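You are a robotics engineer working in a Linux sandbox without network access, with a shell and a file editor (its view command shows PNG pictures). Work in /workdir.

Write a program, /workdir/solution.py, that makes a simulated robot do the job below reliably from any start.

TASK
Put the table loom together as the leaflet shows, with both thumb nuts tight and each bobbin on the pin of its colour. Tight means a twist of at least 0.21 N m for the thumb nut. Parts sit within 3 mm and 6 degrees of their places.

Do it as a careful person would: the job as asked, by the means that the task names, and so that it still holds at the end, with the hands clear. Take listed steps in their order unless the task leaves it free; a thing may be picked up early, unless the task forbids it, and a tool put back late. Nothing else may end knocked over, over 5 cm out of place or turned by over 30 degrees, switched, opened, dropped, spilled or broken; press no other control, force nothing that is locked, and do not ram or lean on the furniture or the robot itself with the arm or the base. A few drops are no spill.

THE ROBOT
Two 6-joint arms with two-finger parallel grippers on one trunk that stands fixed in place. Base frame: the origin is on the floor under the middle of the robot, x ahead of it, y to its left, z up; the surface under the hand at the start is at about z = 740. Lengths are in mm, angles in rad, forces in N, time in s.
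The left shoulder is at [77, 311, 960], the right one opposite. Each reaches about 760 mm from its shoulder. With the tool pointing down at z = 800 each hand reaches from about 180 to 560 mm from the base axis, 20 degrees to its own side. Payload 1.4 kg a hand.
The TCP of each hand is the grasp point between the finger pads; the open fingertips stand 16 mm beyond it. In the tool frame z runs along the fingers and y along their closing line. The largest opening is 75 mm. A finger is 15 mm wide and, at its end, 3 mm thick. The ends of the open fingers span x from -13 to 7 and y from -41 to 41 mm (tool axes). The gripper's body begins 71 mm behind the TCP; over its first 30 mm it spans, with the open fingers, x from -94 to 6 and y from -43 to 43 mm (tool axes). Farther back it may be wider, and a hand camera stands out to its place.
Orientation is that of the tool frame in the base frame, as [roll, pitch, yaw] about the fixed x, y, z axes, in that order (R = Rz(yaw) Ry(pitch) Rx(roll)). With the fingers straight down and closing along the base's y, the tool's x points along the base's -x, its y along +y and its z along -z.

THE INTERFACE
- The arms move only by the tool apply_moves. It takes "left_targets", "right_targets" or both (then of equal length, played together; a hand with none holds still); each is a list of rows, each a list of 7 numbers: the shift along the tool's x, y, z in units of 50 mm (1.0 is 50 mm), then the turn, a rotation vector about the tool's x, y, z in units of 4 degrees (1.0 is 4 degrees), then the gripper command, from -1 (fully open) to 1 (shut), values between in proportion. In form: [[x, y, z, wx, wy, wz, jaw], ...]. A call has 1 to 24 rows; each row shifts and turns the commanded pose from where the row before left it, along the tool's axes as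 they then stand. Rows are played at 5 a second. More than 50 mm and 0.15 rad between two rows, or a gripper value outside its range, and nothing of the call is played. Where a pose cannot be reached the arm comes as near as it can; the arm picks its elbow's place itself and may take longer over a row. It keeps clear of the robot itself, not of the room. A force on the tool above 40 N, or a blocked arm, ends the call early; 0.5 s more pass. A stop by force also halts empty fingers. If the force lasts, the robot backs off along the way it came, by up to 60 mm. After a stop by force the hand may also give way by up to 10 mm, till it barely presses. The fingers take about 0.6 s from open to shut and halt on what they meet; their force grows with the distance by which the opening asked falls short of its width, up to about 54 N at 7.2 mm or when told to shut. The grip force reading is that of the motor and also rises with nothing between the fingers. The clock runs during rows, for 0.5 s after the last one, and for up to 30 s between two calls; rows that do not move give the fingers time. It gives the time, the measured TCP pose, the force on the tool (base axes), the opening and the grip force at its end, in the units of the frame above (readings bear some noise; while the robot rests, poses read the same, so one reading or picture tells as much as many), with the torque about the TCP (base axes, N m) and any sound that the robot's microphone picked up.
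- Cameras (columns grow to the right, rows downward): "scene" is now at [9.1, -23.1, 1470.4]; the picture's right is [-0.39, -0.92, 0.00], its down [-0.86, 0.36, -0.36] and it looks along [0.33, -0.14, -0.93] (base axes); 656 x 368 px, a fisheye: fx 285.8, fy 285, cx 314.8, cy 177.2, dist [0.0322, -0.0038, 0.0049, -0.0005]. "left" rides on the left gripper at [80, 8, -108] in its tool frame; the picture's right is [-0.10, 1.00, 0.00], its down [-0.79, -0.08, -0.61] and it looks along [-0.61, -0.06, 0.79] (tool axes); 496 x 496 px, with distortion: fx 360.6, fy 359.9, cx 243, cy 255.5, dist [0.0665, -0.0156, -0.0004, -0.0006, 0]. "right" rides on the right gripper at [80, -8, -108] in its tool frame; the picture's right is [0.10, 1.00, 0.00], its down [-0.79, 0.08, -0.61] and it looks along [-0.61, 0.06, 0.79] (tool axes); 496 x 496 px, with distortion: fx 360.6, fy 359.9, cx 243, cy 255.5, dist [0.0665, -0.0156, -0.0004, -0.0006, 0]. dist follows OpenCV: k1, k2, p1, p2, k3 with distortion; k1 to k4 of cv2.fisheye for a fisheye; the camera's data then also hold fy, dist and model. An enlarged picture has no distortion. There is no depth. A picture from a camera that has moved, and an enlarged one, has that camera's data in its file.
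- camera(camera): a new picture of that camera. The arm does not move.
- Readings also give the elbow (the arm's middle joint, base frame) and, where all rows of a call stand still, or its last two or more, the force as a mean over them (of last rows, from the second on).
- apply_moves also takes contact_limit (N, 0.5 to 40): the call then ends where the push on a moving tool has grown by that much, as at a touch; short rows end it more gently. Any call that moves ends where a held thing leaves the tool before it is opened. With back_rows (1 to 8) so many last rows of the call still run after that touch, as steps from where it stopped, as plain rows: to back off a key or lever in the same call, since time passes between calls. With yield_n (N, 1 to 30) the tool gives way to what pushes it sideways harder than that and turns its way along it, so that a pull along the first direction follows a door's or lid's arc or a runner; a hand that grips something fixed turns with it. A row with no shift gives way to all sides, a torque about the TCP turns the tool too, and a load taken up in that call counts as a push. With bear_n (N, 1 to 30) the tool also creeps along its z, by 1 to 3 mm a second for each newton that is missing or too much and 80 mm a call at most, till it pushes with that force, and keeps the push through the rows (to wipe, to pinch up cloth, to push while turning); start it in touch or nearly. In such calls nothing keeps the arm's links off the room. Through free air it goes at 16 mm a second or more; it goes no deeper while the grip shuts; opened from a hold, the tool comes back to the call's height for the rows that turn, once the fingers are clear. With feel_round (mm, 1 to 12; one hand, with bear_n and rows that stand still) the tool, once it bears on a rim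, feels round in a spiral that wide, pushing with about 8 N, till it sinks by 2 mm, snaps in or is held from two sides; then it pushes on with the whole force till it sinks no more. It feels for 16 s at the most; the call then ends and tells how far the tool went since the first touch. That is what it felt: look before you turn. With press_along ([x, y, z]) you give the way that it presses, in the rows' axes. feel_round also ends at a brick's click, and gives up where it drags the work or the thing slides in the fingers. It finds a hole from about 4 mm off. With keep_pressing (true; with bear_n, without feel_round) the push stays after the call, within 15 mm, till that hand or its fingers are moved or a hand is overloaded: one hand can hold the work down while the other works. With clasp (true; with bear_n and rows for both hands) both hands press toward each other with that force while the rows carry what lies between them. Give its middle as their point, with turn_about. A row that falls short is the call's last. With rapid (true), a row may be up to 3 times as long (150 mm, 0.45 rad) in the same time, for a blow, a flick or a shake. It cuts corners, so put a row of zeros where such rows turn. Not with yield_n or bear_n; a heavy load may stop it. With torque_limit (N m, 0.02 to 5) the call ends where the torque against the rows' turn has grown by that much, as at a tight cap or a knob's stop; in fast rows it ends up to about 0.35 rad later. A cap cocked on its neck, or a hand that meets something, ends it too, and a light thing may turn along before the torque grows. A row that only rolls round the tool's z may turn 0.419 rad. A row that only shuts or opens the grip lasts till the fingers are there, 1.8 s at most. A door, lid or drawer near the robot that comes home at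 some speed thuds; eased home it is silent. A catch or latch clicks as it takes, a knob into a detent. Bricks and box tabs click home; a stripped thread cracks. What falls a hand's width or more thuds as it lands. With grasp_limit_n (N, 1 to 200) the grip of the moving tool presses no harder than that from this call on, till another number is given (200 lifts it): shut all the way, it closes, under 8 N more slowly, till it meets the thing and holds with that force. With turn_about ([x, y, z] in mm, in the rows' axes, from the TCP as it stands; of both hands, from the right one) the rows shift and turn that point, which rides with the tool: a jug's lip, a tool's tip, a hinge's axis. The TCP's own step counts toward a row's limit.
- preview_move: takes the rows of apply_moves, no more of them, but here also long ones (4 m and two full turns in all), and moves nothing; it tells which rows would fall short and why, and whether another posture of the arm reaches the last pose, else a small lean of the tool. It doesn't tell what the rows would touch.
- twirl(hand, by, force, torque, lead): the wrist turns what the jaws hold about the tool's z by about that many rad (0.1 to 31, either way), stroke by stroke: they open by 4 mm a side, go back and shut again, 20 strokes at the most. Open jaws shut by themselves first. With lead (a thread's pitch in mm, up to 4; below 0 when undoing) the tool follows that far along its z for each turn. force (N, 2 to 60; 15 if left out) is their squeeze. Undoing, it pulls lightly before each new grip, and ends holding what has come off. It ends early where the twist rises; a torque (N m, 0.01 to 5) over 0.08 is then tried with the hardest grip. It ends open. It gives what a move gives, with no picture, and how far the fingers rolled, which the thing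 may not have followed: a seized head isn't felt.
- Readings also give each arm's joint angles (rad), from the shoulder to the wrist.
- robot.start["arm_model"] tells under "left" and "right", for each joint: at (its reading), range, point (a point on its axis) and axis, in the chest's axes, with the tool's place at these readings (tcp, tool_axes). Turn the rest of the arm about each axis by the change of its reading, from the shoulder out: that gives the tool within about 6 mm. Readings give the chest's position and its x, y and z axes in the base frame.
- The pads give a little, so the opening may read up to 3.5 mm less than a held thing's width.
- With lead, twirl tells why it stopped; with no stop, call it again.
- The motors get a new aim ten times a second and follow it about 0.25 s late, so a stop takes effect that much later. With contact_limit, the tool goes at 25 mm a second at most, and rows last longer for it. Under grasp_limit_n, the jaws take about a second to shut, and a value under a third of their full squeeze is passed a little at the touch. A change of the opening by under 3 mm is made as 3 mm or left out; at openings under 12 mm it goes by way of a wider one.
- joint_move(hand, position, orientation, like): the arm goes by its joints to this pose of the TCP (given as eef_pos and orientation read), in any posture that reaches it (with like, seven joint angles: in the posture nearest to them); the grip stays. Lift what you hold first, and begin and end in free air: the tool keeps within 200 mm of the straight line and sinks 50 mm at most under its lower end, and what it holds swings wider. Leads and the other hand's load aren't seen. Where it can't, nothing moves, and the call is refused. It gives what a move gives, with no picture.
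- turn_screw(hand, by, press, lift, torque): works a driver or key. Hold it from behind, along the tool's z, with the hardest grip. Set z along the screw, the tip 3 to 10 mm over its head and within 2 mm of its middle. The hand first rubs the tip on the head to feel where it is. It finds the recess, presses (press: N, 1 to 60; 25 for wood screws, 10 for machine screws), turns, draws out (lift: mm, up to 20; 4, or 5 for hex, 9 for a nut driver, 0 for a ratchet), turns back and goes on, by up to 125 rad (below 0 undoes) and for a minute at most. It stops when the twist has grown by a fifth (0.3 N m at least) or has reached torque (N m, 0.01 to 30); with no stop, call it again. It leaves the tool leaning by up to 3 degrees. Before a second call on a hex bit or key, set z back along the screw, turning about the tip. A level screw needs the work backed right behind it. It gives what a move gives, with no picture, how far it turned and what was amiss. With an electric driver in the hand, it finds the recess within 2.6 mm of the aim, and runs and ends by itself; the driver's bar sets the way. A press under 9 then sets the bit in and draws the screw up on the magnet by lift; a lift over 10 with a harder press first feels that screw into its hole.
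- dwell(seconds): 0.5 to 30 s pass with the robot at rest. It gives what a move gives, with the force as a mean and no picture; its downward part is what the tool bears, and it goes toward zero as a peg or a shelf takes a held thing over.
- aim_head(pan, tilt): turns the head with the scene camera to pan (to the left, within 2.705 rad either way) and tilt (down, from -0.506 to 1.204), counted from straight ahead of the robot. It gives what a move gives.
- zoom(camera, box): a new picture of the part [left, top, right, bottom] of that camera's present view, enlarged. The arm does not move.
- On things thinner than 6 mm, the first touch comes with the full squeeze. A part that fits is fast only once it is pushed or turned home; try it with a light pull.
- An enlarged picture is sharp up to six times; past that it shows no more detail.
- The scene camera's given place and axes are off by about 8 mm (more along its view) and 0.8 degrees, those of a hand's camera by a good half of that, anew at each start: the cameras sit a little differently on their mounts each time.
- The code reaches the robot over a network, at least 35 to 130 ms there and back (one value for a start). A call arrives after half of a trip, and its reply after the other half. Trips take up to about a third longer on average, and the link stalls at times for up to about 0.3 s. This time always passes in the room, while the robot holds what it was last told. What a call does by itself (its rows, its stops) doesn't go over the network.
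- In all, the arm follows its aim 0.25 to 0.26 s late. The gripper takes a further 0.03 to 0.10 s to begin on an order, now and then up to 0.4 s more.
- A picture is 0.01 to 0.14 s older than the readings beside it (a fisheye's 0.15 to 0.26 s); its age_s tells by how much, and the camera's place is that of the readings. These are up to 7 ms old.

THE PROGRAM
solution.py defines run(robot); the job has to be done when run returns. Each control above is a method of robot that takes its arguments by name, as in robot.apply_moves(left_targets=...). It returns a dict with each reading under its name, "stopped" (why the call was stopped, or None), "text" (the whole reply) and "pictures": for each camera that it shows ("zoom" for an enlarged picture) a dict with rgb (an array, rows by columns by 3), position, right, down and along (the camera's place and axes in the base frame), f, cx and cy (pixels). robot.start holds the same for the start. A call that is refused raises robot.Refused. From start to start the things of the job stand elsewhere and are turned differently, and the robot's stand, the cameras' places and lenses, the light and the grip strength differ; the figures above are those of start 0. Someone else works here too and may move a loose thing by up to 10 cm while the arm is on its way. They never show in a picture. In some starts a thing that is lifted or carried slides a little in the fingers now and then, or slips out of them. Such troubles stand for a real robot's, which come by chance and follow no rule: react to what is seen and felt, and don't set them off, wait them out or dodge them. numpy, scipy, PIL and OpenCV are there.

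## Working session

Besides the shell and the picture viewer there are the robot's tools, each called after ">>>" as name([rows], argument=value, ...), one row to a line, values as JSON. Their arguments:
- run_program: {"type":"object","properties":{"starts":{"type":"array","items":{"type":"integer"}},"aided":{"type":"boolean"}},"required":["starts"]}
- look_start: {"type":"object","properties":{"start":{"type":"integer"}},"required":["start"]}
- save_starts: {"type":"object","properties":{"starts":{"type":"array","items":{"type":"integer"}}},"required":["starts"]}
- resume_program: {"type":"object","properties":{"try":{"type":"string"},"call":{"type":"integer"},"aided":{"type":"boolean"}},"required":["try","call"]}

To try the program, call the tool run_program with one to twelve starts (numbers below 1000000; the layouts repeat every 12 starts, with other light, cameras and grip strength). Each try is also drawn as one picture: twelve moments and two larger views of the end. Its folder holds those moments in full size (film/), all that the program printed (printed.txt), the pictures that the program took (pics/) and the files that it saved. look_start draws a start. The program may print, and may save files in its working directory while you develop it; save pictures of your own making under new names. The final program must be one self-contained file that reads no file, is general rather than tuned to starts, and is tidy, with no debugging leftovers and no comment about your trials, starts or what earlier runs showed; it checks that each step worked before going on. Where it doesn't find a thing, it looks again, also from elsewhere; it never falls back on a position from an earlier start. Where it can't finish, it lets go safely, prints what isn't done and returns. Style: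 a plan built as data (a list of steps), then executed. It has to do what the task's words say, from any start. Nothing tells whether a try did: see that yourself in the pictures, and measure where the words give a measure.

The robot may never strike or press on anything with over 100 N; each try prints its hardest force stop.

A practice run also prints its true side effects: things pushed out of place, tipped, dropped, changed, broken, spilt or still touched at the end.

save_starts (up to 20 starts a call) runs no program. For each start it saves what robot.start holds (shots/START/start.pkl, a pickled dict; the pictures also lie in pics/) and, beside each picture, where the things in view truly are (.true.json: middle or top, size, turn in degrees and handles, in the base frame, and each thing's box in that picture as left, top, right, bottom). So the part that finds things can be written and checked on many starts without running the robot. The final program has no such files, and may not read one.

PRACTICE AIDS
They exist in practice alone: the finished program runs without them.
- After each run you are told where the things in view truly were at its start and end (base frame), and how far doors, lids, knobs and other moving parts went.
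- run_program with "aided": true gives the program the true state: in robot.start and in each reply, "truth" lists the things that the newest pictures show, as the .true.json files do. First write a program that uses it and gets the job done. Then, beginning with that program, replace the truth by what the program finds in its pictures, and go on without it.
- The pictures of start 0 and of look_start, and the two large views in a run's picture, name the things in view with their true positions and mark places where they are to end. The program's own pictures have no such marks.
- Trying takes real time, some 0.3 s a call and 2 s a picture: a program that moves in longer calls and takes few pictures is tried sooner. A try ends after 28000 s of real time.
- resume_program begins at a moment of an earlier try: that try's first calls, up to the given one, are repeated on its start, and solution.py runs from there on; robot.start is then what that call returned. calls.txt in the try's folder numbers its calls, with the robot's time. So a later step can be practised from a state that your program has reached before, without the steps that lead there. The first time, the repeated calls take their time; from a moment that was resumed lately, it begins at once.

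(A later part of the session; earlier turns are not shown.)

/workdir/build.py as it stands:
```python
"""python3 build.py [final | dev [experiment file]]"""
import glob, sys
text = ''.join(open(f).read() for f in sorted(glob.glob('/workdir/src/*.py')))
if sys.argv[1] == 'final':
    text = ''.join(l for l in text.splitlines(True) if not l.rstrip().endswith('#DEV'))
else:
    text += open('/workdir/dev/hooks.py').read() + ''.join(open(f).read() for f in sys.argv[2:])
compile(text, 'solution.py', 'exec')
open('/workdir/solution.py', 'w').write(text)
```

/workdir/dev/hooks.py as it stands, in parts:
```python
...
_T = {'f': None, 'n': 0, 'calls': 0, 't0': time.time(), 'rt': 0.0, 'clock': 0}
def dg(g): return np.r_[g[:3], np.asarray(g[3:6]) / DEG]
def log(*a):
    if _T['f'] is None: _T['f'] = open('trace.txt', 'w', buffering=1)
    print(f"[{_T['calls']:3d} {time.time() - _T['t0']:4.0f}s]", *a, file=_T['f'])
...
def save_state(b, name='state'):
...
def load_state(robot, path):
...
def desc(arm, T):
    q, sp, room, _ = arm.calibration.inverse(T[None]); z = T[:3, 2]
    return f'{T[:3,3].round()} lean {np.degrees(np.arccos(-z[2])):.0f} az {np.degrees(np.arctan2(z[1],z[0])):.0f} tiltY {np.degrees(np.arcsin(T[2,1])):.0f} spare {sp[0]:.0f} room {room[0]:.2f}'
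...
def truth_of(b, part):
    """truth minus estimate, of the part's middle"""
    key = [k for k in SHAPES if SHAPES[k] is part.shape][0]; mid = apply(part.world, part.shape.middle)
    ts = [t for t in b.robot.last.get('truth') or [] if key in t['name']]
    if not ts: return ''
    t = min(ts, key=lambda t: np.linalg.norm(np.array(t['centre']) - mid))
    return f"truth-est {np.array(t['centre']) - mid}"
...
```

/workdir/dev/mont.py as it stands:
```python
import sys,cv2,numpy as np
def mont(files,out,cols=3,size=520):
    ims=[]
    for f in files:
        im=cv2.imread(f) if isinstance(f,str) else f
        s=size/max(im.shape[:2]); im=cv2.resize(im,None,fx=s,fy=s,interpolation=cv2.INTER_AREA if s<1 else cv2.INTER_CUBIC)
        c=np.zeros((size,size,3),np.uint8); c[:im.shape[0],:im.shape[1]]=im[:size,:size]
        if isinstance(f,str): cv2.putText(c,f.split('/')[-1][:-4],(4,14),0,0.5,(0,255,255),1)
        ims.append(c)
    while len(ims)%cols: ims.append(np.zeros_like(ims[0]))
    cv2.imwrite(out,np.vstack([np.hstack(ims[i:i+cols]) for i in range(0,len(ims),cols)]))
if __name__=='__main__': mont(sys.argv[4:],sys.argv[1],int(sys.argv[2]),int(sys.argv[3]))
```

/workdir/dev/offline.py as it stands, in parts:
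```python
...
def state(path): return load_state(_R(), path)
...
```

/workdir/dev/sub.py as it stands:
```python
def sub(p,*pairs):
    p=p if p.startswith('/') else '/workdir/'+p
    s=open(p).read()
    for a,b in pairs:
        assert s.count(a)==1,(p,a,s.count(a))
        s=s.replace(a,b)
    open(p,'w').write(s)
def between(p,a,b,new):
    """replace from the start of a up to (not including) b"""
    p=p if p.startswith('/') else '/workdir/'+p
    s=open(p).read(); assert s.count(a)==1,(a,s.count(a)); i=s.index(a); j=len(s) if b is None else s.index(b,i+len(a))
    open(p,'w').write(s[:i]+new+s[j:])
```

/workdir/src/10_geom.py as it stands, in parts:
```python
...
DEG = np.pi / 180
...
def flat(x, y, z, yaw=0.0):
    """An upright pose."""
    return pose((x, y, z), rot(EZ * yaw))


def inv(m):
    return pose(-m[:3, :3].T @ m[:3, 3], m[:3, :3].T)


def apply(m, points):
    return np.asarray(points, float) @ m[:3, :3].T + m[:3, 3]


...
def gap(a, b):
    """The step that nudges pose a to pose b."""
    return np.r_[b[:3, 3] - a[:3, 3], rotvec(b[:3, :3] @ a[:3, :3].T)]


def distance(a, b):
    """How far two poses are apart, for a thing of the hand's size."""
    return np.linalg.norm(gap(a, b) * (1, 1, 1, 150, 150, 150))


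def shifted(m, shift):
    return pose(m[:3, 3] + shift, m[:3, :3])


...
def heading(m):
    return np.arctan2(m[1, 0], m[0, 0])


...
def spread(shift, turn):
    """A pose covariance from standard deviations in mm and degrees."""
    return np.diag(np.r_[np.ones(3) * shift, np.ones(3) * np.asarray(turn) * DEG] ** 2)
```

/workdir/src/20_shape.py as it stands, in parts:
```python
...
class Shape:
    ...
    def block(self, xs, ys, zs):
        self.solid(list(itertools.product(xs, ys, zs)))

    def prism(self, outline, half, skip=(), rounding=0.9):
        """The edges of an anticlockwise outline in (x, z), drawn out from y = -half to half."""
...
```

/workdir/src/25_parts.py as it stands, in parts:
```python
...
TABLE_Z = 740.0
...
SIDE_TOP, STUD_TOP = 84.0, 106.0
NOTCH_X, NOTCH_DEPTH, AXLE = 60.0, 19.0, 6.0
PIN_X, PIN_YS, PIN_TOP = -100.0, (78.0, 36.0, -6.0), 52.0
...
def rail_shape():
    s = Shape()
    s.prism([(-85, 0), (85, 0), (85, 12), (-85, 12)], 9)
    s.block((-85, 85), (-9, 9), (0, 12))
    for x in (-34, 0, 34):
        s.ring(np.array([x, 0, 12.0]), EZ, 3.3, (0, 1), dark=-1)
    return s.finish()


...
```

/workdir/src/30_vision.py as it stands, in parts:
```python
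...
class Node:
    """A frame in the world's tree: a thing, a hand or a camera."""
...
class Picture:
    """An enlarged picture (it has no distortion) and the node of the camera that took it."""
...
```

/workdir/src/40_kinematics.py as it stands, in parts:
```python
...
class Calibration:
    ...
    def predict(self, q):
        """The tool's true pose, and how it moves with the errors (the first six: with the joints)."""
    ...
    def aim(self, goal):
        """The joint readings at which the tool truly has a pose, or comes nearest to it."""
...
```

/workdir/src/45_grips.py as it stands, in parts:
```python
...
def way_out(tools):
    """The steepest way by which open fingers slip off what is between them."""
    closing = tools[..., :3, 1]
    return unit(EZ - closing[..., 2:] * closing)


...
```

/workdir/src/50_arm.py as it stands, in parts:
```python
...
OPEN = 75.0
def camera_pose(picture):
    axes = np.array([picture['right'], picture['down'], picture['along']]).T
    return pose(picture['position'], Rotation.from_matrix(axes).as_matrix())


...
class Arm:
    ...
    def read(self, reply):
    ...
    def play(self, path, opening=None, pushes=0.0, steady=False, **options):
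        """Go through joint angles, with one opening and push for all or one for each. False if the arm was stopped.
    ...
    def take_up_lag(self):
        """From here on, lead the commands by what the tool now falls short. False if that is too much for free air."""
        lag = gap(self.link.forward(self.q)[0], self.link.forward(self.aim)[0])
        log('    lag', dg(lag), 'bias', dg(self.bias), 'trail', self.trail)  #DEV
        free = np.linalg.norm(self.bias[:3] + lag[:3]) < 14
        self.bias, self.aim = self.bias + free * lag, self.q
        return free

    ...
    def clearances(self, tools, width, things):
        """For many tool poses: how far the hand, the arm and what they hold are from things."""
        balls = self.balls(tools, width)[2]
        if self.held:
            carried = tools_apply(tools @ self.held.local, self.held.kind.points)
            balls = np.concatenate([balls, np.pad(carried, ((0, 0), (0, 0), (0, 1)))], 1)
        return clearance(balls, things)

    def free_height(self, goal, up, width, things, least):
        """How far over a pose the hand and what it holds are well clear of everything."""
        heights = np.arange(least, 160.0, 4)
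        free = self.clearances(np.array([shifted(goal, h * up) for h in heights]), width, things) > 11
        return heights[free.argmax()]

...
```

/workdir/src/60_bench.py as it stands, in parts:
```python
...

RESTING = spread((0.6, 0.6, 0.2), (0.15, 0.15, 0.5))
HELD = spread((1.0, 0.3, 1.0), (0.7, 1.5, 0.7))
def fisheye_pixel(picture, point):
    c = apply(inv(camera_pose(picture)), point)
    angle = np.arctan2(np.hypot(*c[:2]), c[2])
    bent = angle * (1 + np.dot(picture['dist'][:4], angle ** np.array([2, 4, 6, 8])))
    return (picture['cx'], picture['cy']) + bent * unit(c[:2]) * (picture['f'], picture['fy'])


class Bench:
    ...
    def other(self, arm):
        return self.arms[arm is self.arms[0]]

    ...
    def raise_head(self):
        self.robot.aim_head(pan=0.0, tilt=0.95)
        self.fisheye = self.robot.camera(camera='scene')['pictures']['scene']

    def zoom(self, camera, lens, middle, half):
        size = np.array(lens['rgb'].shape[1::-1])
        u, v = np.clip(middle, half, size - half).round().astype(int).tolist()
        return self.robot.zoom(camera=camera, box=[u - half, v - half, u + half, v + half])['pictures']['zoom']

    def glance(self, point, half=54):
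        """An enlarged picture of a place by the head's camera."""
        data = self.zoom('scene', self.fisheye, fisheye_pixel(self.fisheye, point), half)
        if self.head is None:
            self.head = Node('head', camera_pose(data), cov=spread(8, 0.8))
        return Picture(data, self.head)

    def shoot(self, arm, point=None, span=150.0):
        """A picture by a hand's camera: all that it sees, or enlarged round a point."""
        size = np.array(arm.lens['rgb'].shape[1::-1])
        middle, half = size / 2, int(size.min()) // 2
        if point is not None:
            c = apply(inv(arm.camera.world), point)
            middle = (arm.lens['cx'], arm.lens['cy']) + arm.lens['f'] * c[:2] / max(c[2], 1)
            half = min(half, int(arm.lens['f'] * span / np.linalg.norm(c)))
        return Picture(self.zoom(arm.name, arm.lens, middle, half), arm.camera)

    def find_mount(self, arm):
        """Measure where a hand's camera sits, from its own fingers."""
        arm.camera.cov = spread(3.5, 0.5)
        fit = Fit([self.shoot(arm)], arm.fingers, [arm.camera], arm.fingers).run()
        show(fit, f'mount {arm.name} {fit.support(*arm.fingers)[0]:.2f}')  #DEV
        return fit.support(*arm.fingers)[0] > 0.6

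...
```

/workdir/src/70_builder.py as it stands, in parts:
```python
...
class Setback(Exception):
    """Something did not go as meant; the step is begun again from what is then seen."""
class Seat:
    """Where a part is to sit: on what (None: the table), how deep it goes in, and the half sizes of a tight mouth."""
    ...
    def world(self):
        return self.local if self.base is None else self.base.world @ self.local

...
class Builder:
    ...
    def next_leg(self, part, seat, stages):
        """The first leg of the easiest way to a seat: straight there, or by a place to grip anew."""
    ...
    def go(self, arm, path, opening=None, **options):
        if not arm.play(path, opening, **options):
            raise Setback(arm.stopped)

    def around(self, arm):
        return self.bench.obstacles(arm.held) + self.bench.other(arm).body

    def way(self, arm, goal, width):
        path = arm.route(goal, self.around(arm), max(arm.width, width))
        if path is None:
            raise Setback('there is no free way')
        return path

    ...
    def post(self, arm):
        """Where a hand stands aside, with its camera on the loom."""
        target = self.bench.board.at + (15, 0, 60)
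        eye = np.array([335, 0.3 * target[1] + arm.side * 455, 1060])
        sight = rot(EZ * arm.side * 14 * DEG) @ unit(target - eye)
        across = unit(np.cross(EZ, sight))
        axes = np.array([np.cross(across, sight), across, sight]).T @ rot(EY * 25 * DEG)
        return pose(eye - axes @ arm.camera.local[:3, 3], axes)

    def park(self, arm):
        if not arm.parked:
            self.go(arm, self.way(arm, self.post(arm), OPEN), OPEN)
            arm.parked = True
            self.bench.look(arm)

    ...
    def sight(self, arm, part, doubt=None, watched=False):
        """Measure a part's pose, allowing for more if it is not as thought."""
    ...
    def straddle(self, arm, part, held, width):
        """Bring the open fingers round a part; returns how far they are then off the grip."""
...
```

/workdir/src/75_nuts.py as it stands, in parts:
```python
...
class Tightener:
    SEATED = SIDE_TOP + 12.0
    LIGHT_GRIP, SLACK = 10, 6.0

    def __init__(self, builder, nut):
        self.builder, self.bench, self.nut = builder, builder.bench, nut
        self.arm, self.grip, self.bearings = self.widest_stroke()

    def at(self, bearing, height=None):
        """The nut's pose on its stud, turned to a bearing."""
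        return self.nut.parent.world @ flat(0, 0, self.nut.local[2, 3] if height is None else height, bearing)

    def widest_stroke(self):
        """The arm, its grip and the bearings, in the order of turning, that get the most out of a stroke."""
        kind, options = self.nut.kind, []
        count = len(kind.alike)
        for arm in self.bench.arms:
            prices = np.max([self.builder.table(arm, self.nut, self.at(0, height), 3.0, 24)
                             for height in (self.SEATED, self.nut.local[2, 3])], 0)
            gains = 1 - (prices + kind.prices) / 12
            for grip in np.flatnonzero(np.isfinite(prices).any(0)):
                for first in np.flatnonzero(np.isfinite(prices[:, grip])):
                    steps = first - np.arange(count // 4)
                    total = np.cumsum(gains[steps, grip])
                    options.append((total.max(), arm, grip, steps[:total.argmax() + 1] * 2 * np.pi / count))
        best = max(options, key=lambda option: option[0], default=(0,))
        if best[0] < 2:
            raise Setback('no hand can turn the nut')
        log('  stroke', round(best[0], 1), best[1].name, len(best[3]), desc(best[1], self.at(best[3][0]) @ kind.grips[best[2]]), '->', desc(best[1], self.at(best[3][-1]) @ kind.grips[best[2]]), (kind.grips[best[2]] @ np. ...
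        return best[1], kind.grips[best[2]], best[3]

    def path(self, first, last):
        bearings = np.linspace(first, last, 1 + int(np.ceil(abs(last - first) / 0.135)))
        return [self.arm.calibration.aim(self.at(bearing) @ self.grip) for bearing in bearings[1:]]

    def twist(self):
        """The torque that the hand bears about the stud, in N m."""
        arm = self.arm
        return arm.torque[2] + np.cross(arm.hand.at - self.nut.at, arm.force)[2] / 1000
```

View /tmp/m.png

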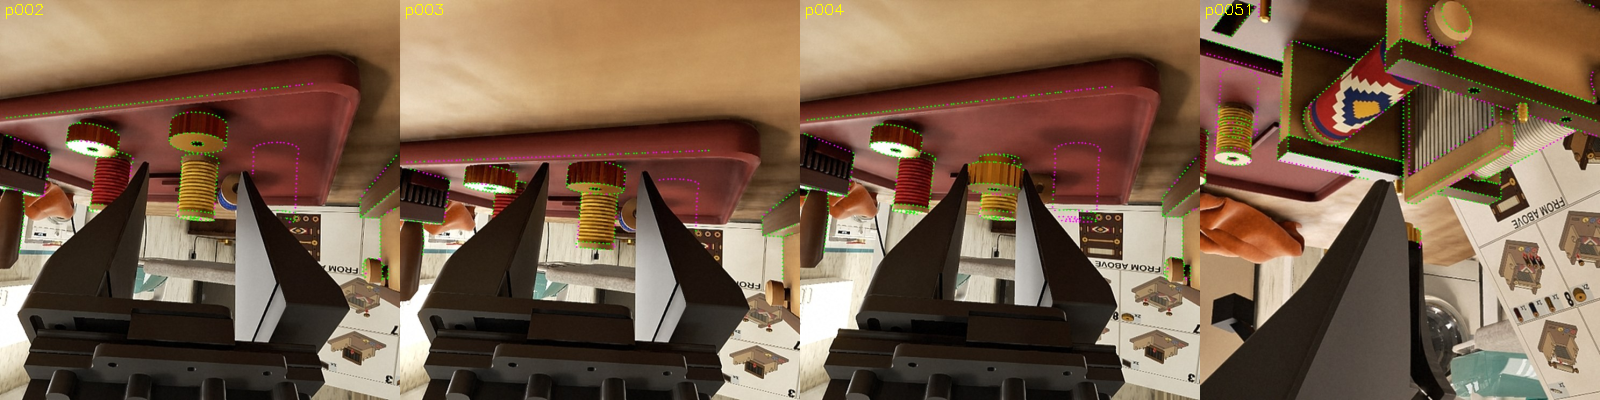

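```bash
cd /workdir; cat > /tmp/c.py <<'E'
exec(open('/workdir/dev/offline.py').read())
b=state('/workdir/runs/017_start3/state_173.pkl'); B=Builder(b); L,A=b.arms
side = [t for t in b.things if getattr(t, 'step', 0) == 'right side'][0]
nut = max([t for t in b.things if 'nut' in t.name], key=lambda t: t.at[1]); K = nut.kind
for t in b.things:
    if 'nut' in t.name: t.anchor = t.local = shifted(t.local, (6, 0, 0))
seat = Seat(side, flat(0, 0, STUD_TOP - 4), 4)
leg=B.next_leg(nut,seat,[]); nut.local=nut.local@leg.turn; held=K.grips[leg.grip]; goal=nut.world@held; up=way_out(goal)
h=A.free_height(goal,up,46,B.around(A),20); print(h)
path=B.way(A,shifted(goal,up*(h+18)),46)
blue=[t for t in b.things if 'blue' in t.name]; print(blue[0].at)
for q in path:
    T=A.calibration.predict(q)[0]; print(T[:3,3].round(), desc(A,T)[16:], 'clear %.0f blue %.0f'%(A.clearances(T[None],75,b.things)[0], A.clearances(T[None],75,blue)[0]), q)
E
python3 /tmp/c.py; python3 - <<'E'
import cv2
a=cv2.imread('/workdir/runs/021_start3/film/00_258s.png'); b=cv2.imread('/workdir/runs/021_start3/film/01_290s.png'); print(a.shape)
import numpy as np
h,w=a.shape[:2]
cv2.imwrite('/tmp/m.png',cv2.resize(np.hstack([x[int(h*.3):int(h*.7),int(w*.4):int(w*.8)] for x in (a,b)]),None,fx=3,fy=3,interpolation=cv2.INTER_CUBIC))
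E
```

```text
  direct 3.7
  leg 3.7 right pick [ 466. -173.  762.] lean 45 az -25 tiltY -0 spare 201 room 0.98 put [607. -49. 869.] lean 45 az 60 tiltY 0 spare 27 room 0.86 grip [-4.95  0.   18.62]
24.0
[ 526.99 -142.85  743.72]
[ 419. -337. 1024.] 4.] lean 39 az 48 tiltY 1 spare 109 room 0.43 clear 40 blue 40 [-0.29  0.14  1.56  1.11  0.95 -1.  ]
[ 419. -337. 1024.] 4.] lean 39 az 48 tiltY 1 spare 109 room 0.43 clear 40 blue 40 [-0.29  0.14  1.56  1.11  0.95 -1.  ]
[ 425. -331. 1008.] 8.] lean 36 az 45 tiltY 2 spare 114 room 0.49 clear 40 blue 40 [-0.24  0.15  1.59  1.05  1.02 -0.89]
[ 430. -324.  993.] 3.] lean 33 az 42 tiltY 2 spare 118 room 0.55 clear 40 blue 40 [-0.2   0.17  1.62  0.99  1.09 -0.79]
[ 435. -317.  979.] 9.] lean 31 az 39 tiltY 2 spare 123 room 0.61 clear 40 blue 40 [-0.15  0.19  1.65  0.93  1.17 -0.68]
[ 440. -308.  965.] 5.] lean 29 az 34 tiltY 2 spare 127 room 0.67 clear 40 blue 40 [-0.1   0.21  1.68  0.87  1.24 -0.57]
[ 444. -299.  952.] 2.] lean 27 az 28 tiltY 1 spare 132 room 0.72 clear 40 blue 40 [-0.06  0.23  1.71  0.81  1.31 -0.47]
[ 448. -289.  939.] 9.] lean 26 az 21 tiltY -0 spare 137 room 0.78 clear 40 blue 40 [-0.01  0.25  1.73  0.75  1.39 -0.36]
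[ 452. -279.  927.] 7.] lean 26 az 14 tiltY -1 spare 142 room 0.84 clear 40 blue 40 [ 0.03  0.26  1.76  0.69  1.46 -0.26]
[ 455. -268.  915.] 5.] lean 26 az 7 tiltY -3 spare 147 room 0.90 clear 40 blue 40 [ 0.08  0.28  1.79  0.63  1.53 -0.15]
[ 458. -257.  903.] 3.] lean 27 az -0 tiltY -4 spare 152 room 0.96 clear 40 blue 40 [ 0.12  0.3   1.82  0.57  1.61 -0.04]
[ 461. -245.  892.] 2.] lean 29 az -6 tiltY -5 spare 157 room 1.02 clear 40 blue 40 [0.17 0.32 1.85 0.52 1.68 0.06]
[ 463. -233.  882.] 2.] lean 31 az -11 tiltY -5 spare 162 room 1.08 clear 40 blue 40 [0.21 0.34 1.87 0.46 1.75 0.17]
[ 465. -221.  872.] 2.] lean 33 az -15 tiltY -5 spare 167 room 1.14 clear 40 blue 40 [0.26 0.35 1.9  0.4  1.83 0.28]
[ 466. -209.  863.] 3.] lean 36 az -19 tiltY -5 spare 172 room 1.13 clear 40 blue 40 [0.3  0.37 1.93 0.34 1.9  0.38]
[ 466. -197.  854.] 4.] lean 39 az -21 tiltY -4 spare 178 room 1.10 clear 40 blue 40 [0.35 0.39 1.96 0.28 1.97 0.49]
[ 466. -185.  847.] 7.] lean 42 az -23 tiltY -2 spare 183 room 1.06 clear 40 blue 40 [0.39 0.41 1.99 0.22 2.05 0.6 ]
[ 466. -173.  840.] 0.] lean 45 az -25 tiltY -0 spare 188 room 0.98 clear 36 blue 36 [0.44 0.43 2.02 0.16 2.12 0.7 ]
[ 466. -173.  840.] 0.] lean 45 az -25 tiltY -0 spare 188 room 0.98 clear 36 blue 36 [0.44 0.43 2.02 0.16 2.12 0.7 ]
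[ 466. -173.  822.] 2.] lean 45 az -25 tiltY -0 spare 193 room 0.98 clear 22 blue 22 [0.44 0.47 2.04 0.09 2.12 0.7 ]
[ 466. -173.  804.] 4.] lean 45 az -25 tiltY -0 spare 197 room 0.98 clear 16 blue 16 [0.44 0.52 2.06 0.03 2.12 0.7 ]
(400, 640, 3)
```

View /tmp/m.png

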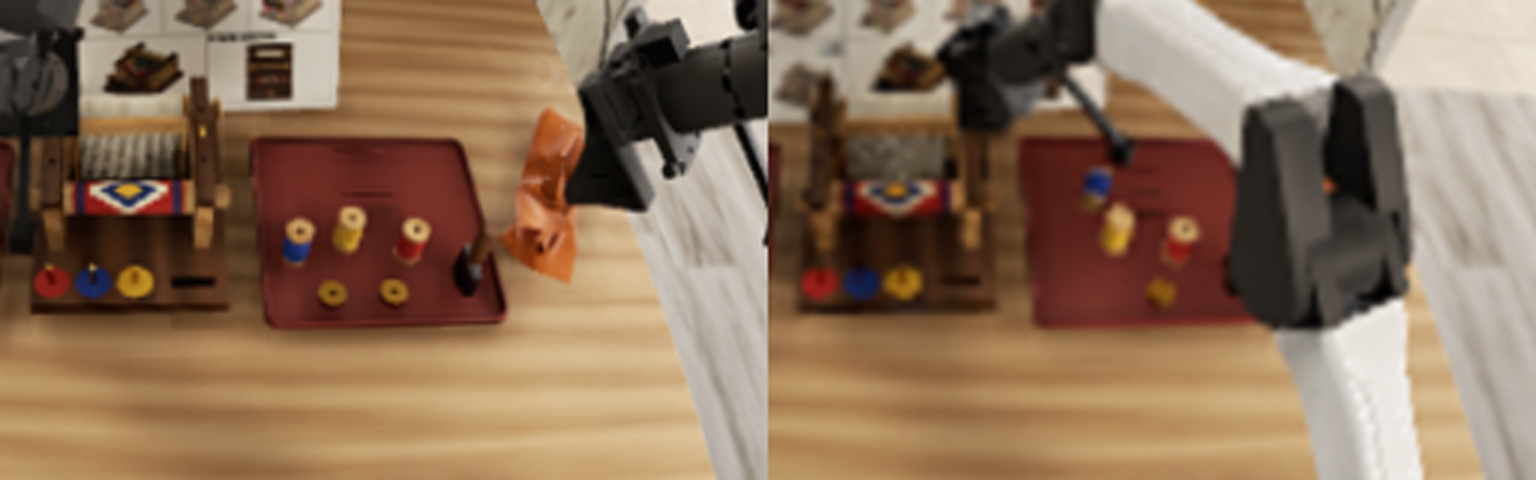

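```bash
cd /workdir; cat > dev/e8.py <<'E'
def nut_truth(b, nut):
    ts = [t for t in b.robot.last.get('truth') or [] if 'nut' in t['name']]
    t = min(ts, key=lambda t: np.linalg.norm(np.array(t['centre']) - nut.at)) if ts else None
    s = [(t['centre'], t['yaw']) for t in b.robot.last.get('truth') or [] if 'side' in t['name'] and t['centre'][1] < 0]
    return t and (t['centre'], t['yaw'], t['tilt'], s)
def experiment(R):
    b = load_state(R, '/workdir/runs/021_start3/state_358.pkl'); B = Builder(b); L, A = b.arms
    nut = [t for t in b.things if 'nut' in t.name and t.parent][0]; K = nut.kind
    T = Tightener(B, nut); arm = T.arm; first = heading(nut.local); last = first - 40 * DEG
    T.grip = min(K.grips, key=lambda g: distance(nut.world @ g, arm.aimed)); opening = 40.4; down = [0, 0, -2.5, 0, 0, 0]
    def note(tag, at):
        r = R.last; tw = T.twist(); s = 'twist %.3f' % tw, 'T', arm.torque * 100, 'F', arm.force, 'w', arm.width, 'ff', r[arm.name + '_finger_force'], 'off', dg(gap(T.at(at) @ T.grip, arm.hand.local))
        b.shoot(arm, nut.at, 40); log(tag, *s, nut_truth(b, nut)); return tw
    def back(at):
        path = T.path(at, first); B.go(arm, [arm.aim] + path + path[-1:], opening, pushes=[down] + [[0] * 6] * (len(path) + 1)); note('back', first); arm.take_up_lag()
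    def stepped():
        B.go(arm, [arm.aim], 0.0, grasp_limit_n=200); note('shut', first)
        for at in np.linspace(first, last, 14)[1:]:
            B.go(arm, [arm.calibration.aim(T.at(at) @ T.grip)], pushes=down)
            if note('step %.0f' % ((first - at) / DEG), at) > 0.45: break
        arm.read(R.dwell(seconds=2)); note('dwell', at); back(at)
    stepped()
    B.go(arm, [arm.aim], 0.0, grasp_limit_n=200); note('shut', first)
    path = [arm.calibration.aim(T.at(at) @ T.grip) for at in np.linspace(first, last, 21)[1:]]
    ok = arm.play(path, pushes=down, torque_limit=0.3); log(R.last['text'][:600]); at = heading(inv(nut.parent.world) @ arm.hand.local @ inv(T.grip)); note('limited %.0f' % ((first - at) / DEG), at); back(at)
    stepped()
    save_state(b)
E
python3 build.py dev dev/e8.py
```

```text
(no output)
```

>>> resume_program(try="021_start3", call=358, aided=true)

```text
start 3: the program ran to its end; ended at 671 s after 30 calls; force stops 0; side effects: none; picture: runs/022_start3/film.png
truly, at the start (base frame, mm): loom side middle [560.0, 395.0, 797.0], turned -90.0 degrees; top rail middle [560.0, 295.0, 750.0], turned -90.0 degrees; loom side middle [560.0, 345.0, 797.0], turned -90.0 degrees; top rail middle [560.0, 245.0, 750.0], turned -90.0 degrees; kilim roller middle [591.0, -235.0, 760.0], turned -90.0 degrees; warp roller middle [654.0, -235.0, 760.0], turned -90.0 degrees; slatted heddle middle [560.0, 195.0, 803.0], turned 0.0 degrees; weaving comb middle [490.0, -325.0, 790.0], turned 0.0 degrees; red bobbin middle [526.0, -267.0, 766.0], turned -90.0 degrees; blue bobbin middle [526.0, -143.0, 766.0], turned -90.0 degrees; yellow bobbin middle [541.0, -200.0, 766.0], turned 30.0 degrees; thumb nut middle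 [464.0, -175.0, 751.0], turned 90.0 degrees; thumb nut middle [464.0, -240.0, 751.0], turned 90.0 degrees; red frame tray middle [560.0, 295.0, 747.0], turned -90.0 degrees; orange napkin middle [619.0, -467.0, 758.0], its own corners [[628.0, -448.0, 741.0], [721.0, -492.0, 741.0], [531.0, -457.0, 780.0], [483.0, -453.0, 741.0]], 22% lying open; red yarn tray middle [560.0, -235.0, 747.0], turned -90.0 degrees
truly, at the end (base frame, mm): loom side middle [609.0, 105.0, 801.0], turned -90.0 degrees; top rail middle [609.0, 106.0, 838.0], turned -90.0 degrees; loom side middle [610.0, -45.0, 801.0], turned -90.0 degrees; top rail middle [610.0, -45.0, 838.0], turned -89.0 degrees; kilim roller middle [550.0, 28.0, 818.0], turned -90.0 degrees; warp roller middle [669.0, 30.0, 818.0], turned -90.0 degrees; slatted heddle middle [610.0, 31.0, 807.0], turned -90.0 degrees; weaving comb middle [491.0, -325.0, 790.0], turned 0.0 degrees; red bobbin middle [527.0, -268.0, 766.0], turned -90.0 degrees; blue bobbin middle [605.0, -188.0, 757.0], turned -111.0 degrees; yellow bobbin middle [543.0, -201.0, 766.0], turned 29.0 degrees; thumb nut middle [610.0, -45.0, 851.0], turned 142.0 degrees; thumb nut middle [470.0, -240.0, 751.0], turned 90.0 degrees; loom board middle [585.0, 30.0, 766.0], turned -90.0 degrees; red yarn tray middle [562.0, -236.0, 747.0], turned -90.0 degrees; loom leaflet middle [830.0, -6.0, 873.0], turned -87.0 degrees
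```

```bash
cd /workdir; grep -v "lag \[" runs/022_start3/trace.txt | cut -c1-260
```

```text
[358    2s]   stroke 8.0 right 11 [609. -57. 859.] lean 68 az 85 tiltY 0 spare 21 room 0.42 -> [601. -52. 859.] lean 68 az 35 tiltY 0 spare 135 room 1.04 [-6.  0. 15.]
[360    8s] shut twist 0.081 T [3. 1. 8.] F [0.1 0.8 1. ] w 26.3 ff 58.1 off [ 0.6  0.3 -0.1 -0.1  0.1 -0.2] ([610.0, -45.0, 851.0], 155.0, 0, [([610.0, -45.0, 801.0], -90.0)])
[362   12s] step 3 twist 0.444 T [-5. 23. 38.] F [5.7 0.5 1.6] w 26.3 ff 57.7 off [ 0.2  0.1 -0.4  0.4 -0.2  0.1] ([610.0, -45.0, 852.0], 152.0, 0, [([610.0, -45.0, 801.0], -90.0)])
[364   17s] step 6 twist 0.455 T [ 0. 36. 38.] F [7.2 1.1 1.3] w 26.3 ff 57.9 off [-0.4  0.5 -0.3  0.6 -0.3  0.6] ([610.0, -45.0, 852.0], 150.0, 0, [([610.0, -45.0, 801.0], -90.0)])
[366   26s] dwell twist 0.174 T [-1.  5. 15.] F [2.2 0.1 1.8] w 26.3 ff 57.9 off [-0.2  0.4 -1.4  0.5 -0.1  0.4] ([610.0, -45.0, 851.0], 150.0, 0, [([610.0, -45.0, 801.0], -90.0)])
[368   30s] back twist -0.038 T [ 0. -2. -2.] F [-1.7  0.2 -0.3] w 40.3 ff 0.1 off [-0.6  1.3 -0.8 -0.1  0.   0.1] ([610.0, -45.0, 851.0], 150.0, 0, [([610.0, -45.0, 801.0], -90.0)])
[370   33s] shut twist -0.087 T [-2.  1. -9.] F [ 0.3  0.8 -0.1] w 26.3 ff 58.0 off [ 0.7  0.8  0.3  0.2 -0.2  0.1] ([610.0, -45.0, 851.0], 150.0, 0, [([610.0, -45.0, 801.0], -90.0)])
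[371   38s]   STOPPED right: stopped in row 4 (right hand): the torque grew by the amount asked; the commanded pose is now the measured one F [-3.1  1.  -1. ]
[371   38s] clock: 661.2
left_eef_pos: [419.7, 377.2, 1033.4]
left_orientation: [3.067, 0.684, 2.3]
left_force: [-0.4, 0.0, 0.0]
left_torque: [-0.02, 0.0, 0.02]
left_width: 74.6
left_finger_force: 0.0
left_joint angles: [-0.382, 0.119, 0.0, 1.543, 1.124, 0.967, -1.086]
left_elbow: [108.1, 319.1, 1221.9]
right_eef_pos: [608.5, -56.2, 860.6]
right_orientation: [-3.138, 1.203, -1.723]
right_force: [-3.1, 1.0, -1.0]
right_torque: [0.11, -0.09, -0.12]
right_width: 25.7
right_finger_force: 58.1
right_joint angles: [0.199, 1.042, 0.0, 1.077, 0.291, 0.504, -0.775]
right_elbow: [302.9, -251.0, 1093.0]
right joints
[372   39s] limited 4 twist -0.154 T [ 11.  -9. -12.] F [-3.1  1.  -1. ] w 25.7 ff 58.1 off [-0.2  1.2  0.3  0.4 -1.  -0. ] ([609.0, -45.0, 851.0], 148.0, 0, [([609.0, -45.0, 801.0], -90.0)])
[374   42s] back twist -0.047 T [ 0.  1. -3.] F [-2.   0.2  0.2] w 40.8 ff 0.0 off [-3.7  3.6  6.6  0.3 -0.1  0.8] ([609.0, -45.0, 851.0], 148.0, 0, [([609.0, -45.0, 801.0], -90.0)])
[376   45s] shut twist -0.135 T [  3.  -9. -12.] F [-1.7  0.7  0.5] w 26.5 ff 57.7 off [ 0.1  3.1  5.7  0.1 -0.8  0.8] ([610.0, -45.0, 851.0], 148.0, 0, [([610.0, -45.0, 801.0], -90.0)])
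[378   48s] step 3 twist 0.138 T [-6.  3. 11.] F [3.  0.3 3.9] w 26.0 ff 58.2 off [ 0.9  2.2  5.2  0.8 -1.   0.8] ([610.0, -45.0, 851.0], 147.0, 0, [([610.0, -45.0, 801.0], -90.0)])
[380   52s] step 6 twist 0.392 T [-11.  13.  36.] F [3.6 0.7 2.7] w 25.7 ff 58.0 off [ 0.4  2.   4.6  1.1 -1.1  1.2] ([610.0, -46.0, 851.0], 147.0, 0, [([610.0, -45.0, 801.0], -90.0)])
[382   56s] step 9 twist 0.431 T [-20.  -1.  41.] F [ 2.2 -1.3  3.4] w 25.7 ff 57.7 off [ 0.5  3.1  5.1  1.2 -1.4  1.7] ([610.0, -45.0, 851.0], 145.0, 0, [([610.0, -45.0, 801.0], -90.0)])
[384   59s] step 12 twist 0.754 T [-8. 20. 71.] F [6.1 0.9 1.6] w 25.7 ff 57.8 off [ 0.2  3.3  5.1  1.1 -1.4  1.9] ([610.0, -45.0, 851.0], 142.0, 0, [([610.0, -45.0, 801.0], -90.0)])
[386   66s] dwell twist 0.209 T [-1. -7. 20.] F [ 1.  -0.5  2.4] w 25.7 ff 58.3 off [ 0.4  3.2  5.   1.  -1.5  1.8] ([610.0, -45.0, 851.0], 142.0, 0, [([610.0, -45.0, 801.0], -90.0)])
[388   71s] back twist 0.029 T [-3.  0.  1.] F [ 1.7  0.2 -1.3] w 40.8 ff 0.1 off [-0.1  0.3  0.3 -0.2  0.1  0.3] ([610.0, -45.0, 851.0], 142.0, 0, [([610.0, -45.0, 801.0], -90.0)])
[388   71s] saved state 388
[388   71s] end; robot time 69 cpu 3 clock None
```

```bash
cd /workdir
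python3 - <<'E'
import sys; sys.path.insert(0,'/workdir/dev')
from sub import *
sub('src/75_nuts.py',('''    SEATED = SIDE_TOP + 12.0
    LIGHT_GRIP, SLACK = 10, 6.0
''','''    SEATED = SIDE_TOP + RAIL_HEIGHT
    ON_STUD = spread((0.15, 0.15, 0.5), (0.2, 0.2, 0.01))
    LIGHT_GRIP, FULL_GRIP = 10, 200     # the light grip slips before it can do harm
    FREE, TIGHT = 0.14, 0.38            # twists as read, with room for the joints' friction
    BEAR = np.array([0, 0, -2.5, 0, 0, 0])
'''),("        self.arm, self.grip, self.bearings = self.widest_stroke()\n","""        self.arm, self.grip, self.first, self.last = self.widest_stroke()
        self.width = nut.kind.widths[0]
"""),
("the bearings, in the order of turning, that get","the first and last bearing that get"),
("return best[1], kind.grips[best[2]], best[3]","return best[1], kind.grips[best[2]], best[3][0], best[3][-1]"))
between('src/75_nuts.py','    def path(self',None,'''    def path(self, first, last, step=0.135):
        bearings = np.linspace(first, last, 1 + int(np.ceil(abs(last - first) / step)))
        return [self.arm.calibration.aim(self.at(bearing) @ self.grip) for bearing in bearings[1:]]

    def twist(self):
        """The torque that the hand bears about the stud, in N m."""
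        arm = self.arm
        return arm.torque[2] + np.cross(arm.hand.at - self.nut.at, arm.force)[2] / 1000

    def stroke(self, bearing):
        """Grip lightly, turn from a bearing to the last one, let go and swing back."""
        arm = self.arm
        turn, back = [arm.aim] + self.path(bearing, self.last), self.path(self.last, self.first)
        openings = [0.0] * len(turn) + [self.width + 2 * self.builder.PICK_SLACK] * (1 + len(back))
        pushes = np.outer([0] + [1] * len(turn) + [0] * len(back), self.BEAR)
        self.builder.go(arm, turn + turn[-1:] + back, openings, pushes=pushes, grasp_limit_n=self.LIGHT_GRIP)
        if not arm.take_up_lag():
            raise Setback('something is in the way')

    def firm_up(self):
        """Turn by small steps with the full grip while the twist rises. True once it is high enough."""
        arm, bearing = self.arm, self.first
        self.builder.go(arm, [arm.aim], 0.0, grasp_limit_n=self.FULL_GRIP)
        if abs(arm.width - self.width + 1) > 3.5:
            raise Setback('the grip missed')
        for count, bearing in enumerate(np.arange(self.first, self.last, -2.5 * DEG)[1:]):
            self.builder.go(arm, [arm.calibration.aim(self.at(bearing) @ self.grip)], pushes=self.BEAR)
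            log(f'    twist {self.twist():.2f} w {arm.width}')  #DEV
            if self.twist() > self.TIGHT:
                return True
            if count >= 2 and self.twist() < self.FREE:
                break
        self.stroke(bearing)
        return False

    def tighten(self):
        arm, nut, builder = self.arm, self.nut, self.builder
        builder.park(self.bench.other(arm))
        nut.anchor = nut.local = flat(0, 0, nut.local[2, 3], self.first)
        nut.cov = self.ON_STUD
        builder.straddle(arm, nut, self.grip, self.width)
        heights = []
        while len(heights) < 10 or heights[-1] < heights[-10] - 0.5:
            heights.append(nut.local[2, 3])
            log(f'  nut at {heights[-1] - self.SEATED:.2f}', truth_of(self.bench, nut))  #DEV
            if heights[-1] < self.SEATED + 0.5 and self.firm_up():
                return builder.withdraw(arm)
            for _ in range(2 if heights[-1] < self.SEATED + 1 else 4):
                self.stroke(self.first)
            builder.sight(arm, nut)
        raise Setback('the nut does not go down')
''')
sub('src/25_parts.py',("NOTCH_X, NOTCH_DEPTH","RAIL_HEIGHT = 12.0\nNOTCH_X, NOTCH_DEPTH"),
("s.prism([(-85, 0), (85, 0), (85, 12), (-85, 12)], 9)\n    s.block((-85, 85), (-9, 9), (0, 12))","s.prism([(-85, 0), (85, 0), (85, RAIL_HEIGHT), (-85, RAIL_HEIGHT)], 9)\n    s.block((-85, 85), (-9, 9), (0, RAIL_HEIGHT))"),
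("np.array([x, 0, 12.0])","np.array([x, 0, RAIL_HEIGHT])"))
E
ls runs/017_start3/pics | head -20; for f in $(ls runs/017_start3/pics/*zoom.json | head -4); do cat $f | tr -d ' \n' | cut -c1-420; echo; done; python3 -c "
import cv2,glob
for f in sorted(glob.glob('/workdir/runs/017_start3/pics/*zoom.png'))[:5]: print(cv2.imread(f).shape)"; python3 dev/mont.py /tmp/m.png 3 560 $(ls runs/017_start3/pics/*zoom.png | head -3)
```

```text
000_left.json
000_left.png
000_right.json
000_right.png
000_scene.json
000_scene.png
002_scene.json
002_scene.png
003_zoom.json
003_zoom.png
004_zoom.json
004_zoom.png
005_zoom.json
005_zoom.png
006_zoom.json
006_zoom.png
007_zoom.json
007_zoom.png
010_zoom.json
010_zoom.png
{"position":[32.9,-0.1,1487.9],"right":[-0.001,-1.0,0.0],"down":[-0.8124,0.0008,-0.5831],"along":[0.5831,-0.0006,-0.8124],"f":1685.8,"cx":388.5,"cy":353.8,"age_s":0.202}

{"position":[32.9,-0.1,1487.9],"right":[-0.001,-1.0,0.0],"down":[-0.8124,0.0008,-0.5831],"along":[0.5831,-0.0006,-0.8124],"f":1534.3,"cx":854.6,"cy":347.0,"age_s":0.205}

{"position":[32.9,-0.1,1487.9],"right":[-0.001,-1.0,0.0],"down":[-0.8124,0.0008,-0.5831],"along":[0.5831,-0.0006,-0.8124],"f":1594.3,"cx":-96.3,"cy":353.5,"age_s":0.208}

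{"position":[236.6,243.6,1135.2],"right":[0.0972,0.9953,-0.0091],"down":[0.7871,-0.0713,0.6128],"along":[0.6092,-0.0668,-0.7902],"f":369.9,"cx":242.8,"cy":254.7,"age_s":0.07}

(656, 656, 3)
(656, 656, 3)
(656, 656, 3)
(496, 496, 3)
(496, 496, 3)
```

View /tmp/m.png

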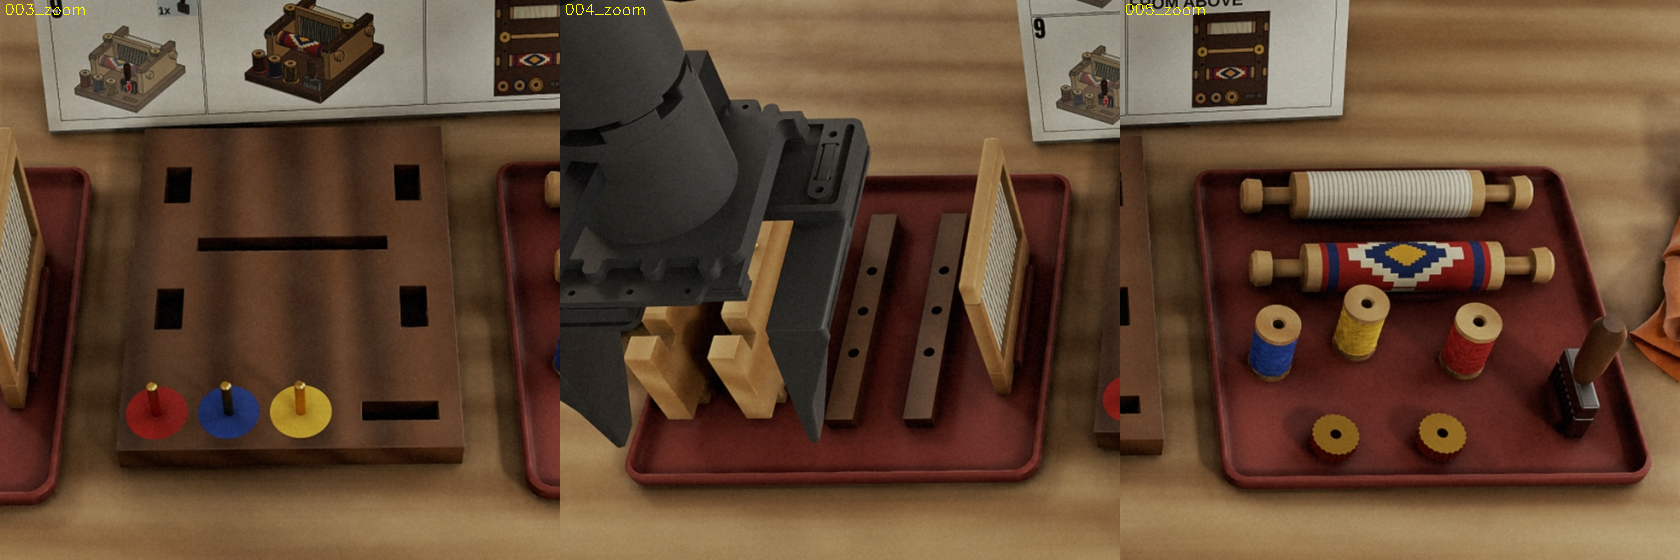

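```bash
cd /workdir; python3 - <<'E'
import sys; sys.path.insert(0,'/workdir/dev')
from sub import *
between('src/60_bench.py','    def glance(self','    def shoot','''    def panorama(self):
        """One sharp picture of the table before the robot, put together from enlarged ones of the head's camera."""
        f, half = 5.2 * self.fisheye['f'], 58
        eye = inv(camera_pose(self.fisheye))
        corners = apply(eye, list(itertools.product(*WORKPLACE, (TABLE_Z, TABLE_Z + 60))))
        corners = f * corners[:, :2] / corners[:, 2:]
        centre, size = -corners.min(0), np.ptp(corners, axis=0).astype(int)
        total, weights = np.zeros((size[1], size[0], 3), np.float32), np.zeros((size[1], size[0], 1), np.float32)
        for x, y in itertools.product((625, 345), (-480, -165, 165, 480)):
            data = self.zoom('scene', self.fisheye, fisheye_pixel(self.fisheye, (x, y * (x + 900) / 1525, TABLE_Z)), half)
            scale, rgb = f / data['f'], np.float32(data['rgb'])
            warp = np.c_[scale * np.eye(2), centre - scale * np.array([data['cx'], data['cy']])]
            ramps = [np.minimum(np.arange(n), np.arange(n)[::-1]) ** 4.0 for n in rgb.shape[:2]]
            weight = cv2.warpAffine(np.float32(np.outer(*ramps)), warp, tuple(size))[..., None]
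            total += weight * cv2.warpAffine(rgb, warp, tuple(size), flags=cv2.INTER_CUBIC)
            weights += weight
        if self.head is None:
            self.head = Node('head', camera_pose(data), cov=spread(8, 0.8))
        rgb = np.uint8((total / np.maximum(weights, 1e-6)).clip(0, 255))
        cv2.imwrite(f"pano_{_T['calls']}.png", rgb[..., ::-1]); pickle.dump(dict(f=f, cx=centre[0], cy=centre[1], cam=camera_pose(data), truth=self.robot.last.get('truth')), open(f"pano_{_T['calls']}.pkl", 'wb'))  #DEV
        return Picture(dict(rgb=rgb, f=f, cx=centre[0], cy=centre[1]), self.head)

''')
sub('src/60_bench.py',("RESTING = ","WORKPLACE = ((240.0, 760.0), (-620.0, 620.0))\nRESTING = "))
sub('src/70_builder.py',("target = self.bench.board.at + (15, 0, 60)","target = (self.bench.board.at if self.bench.board else np.array([560, 0, TABLE_Z])) + (15, 0, 60)"))
E
cat > dev/e9.py <<'E'
def experiment(R):
    b = Bench(R); B = Builder(b)
    for a in b.arms: b.find_mount(a)
    for a in b.arms: B.go(a, B.way(a, B.post(a), OPEN), OPEN); a.parked = True
    b.raise_head(); pickle.dump(R.last['truth'], open('truth.pkl', 'wb')); b.panorama()
    for a in b.arms: b.shoot(a)
    save_state(b)
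E
python3 build.py dev dev/e9.py
```

```text
(no output)
```

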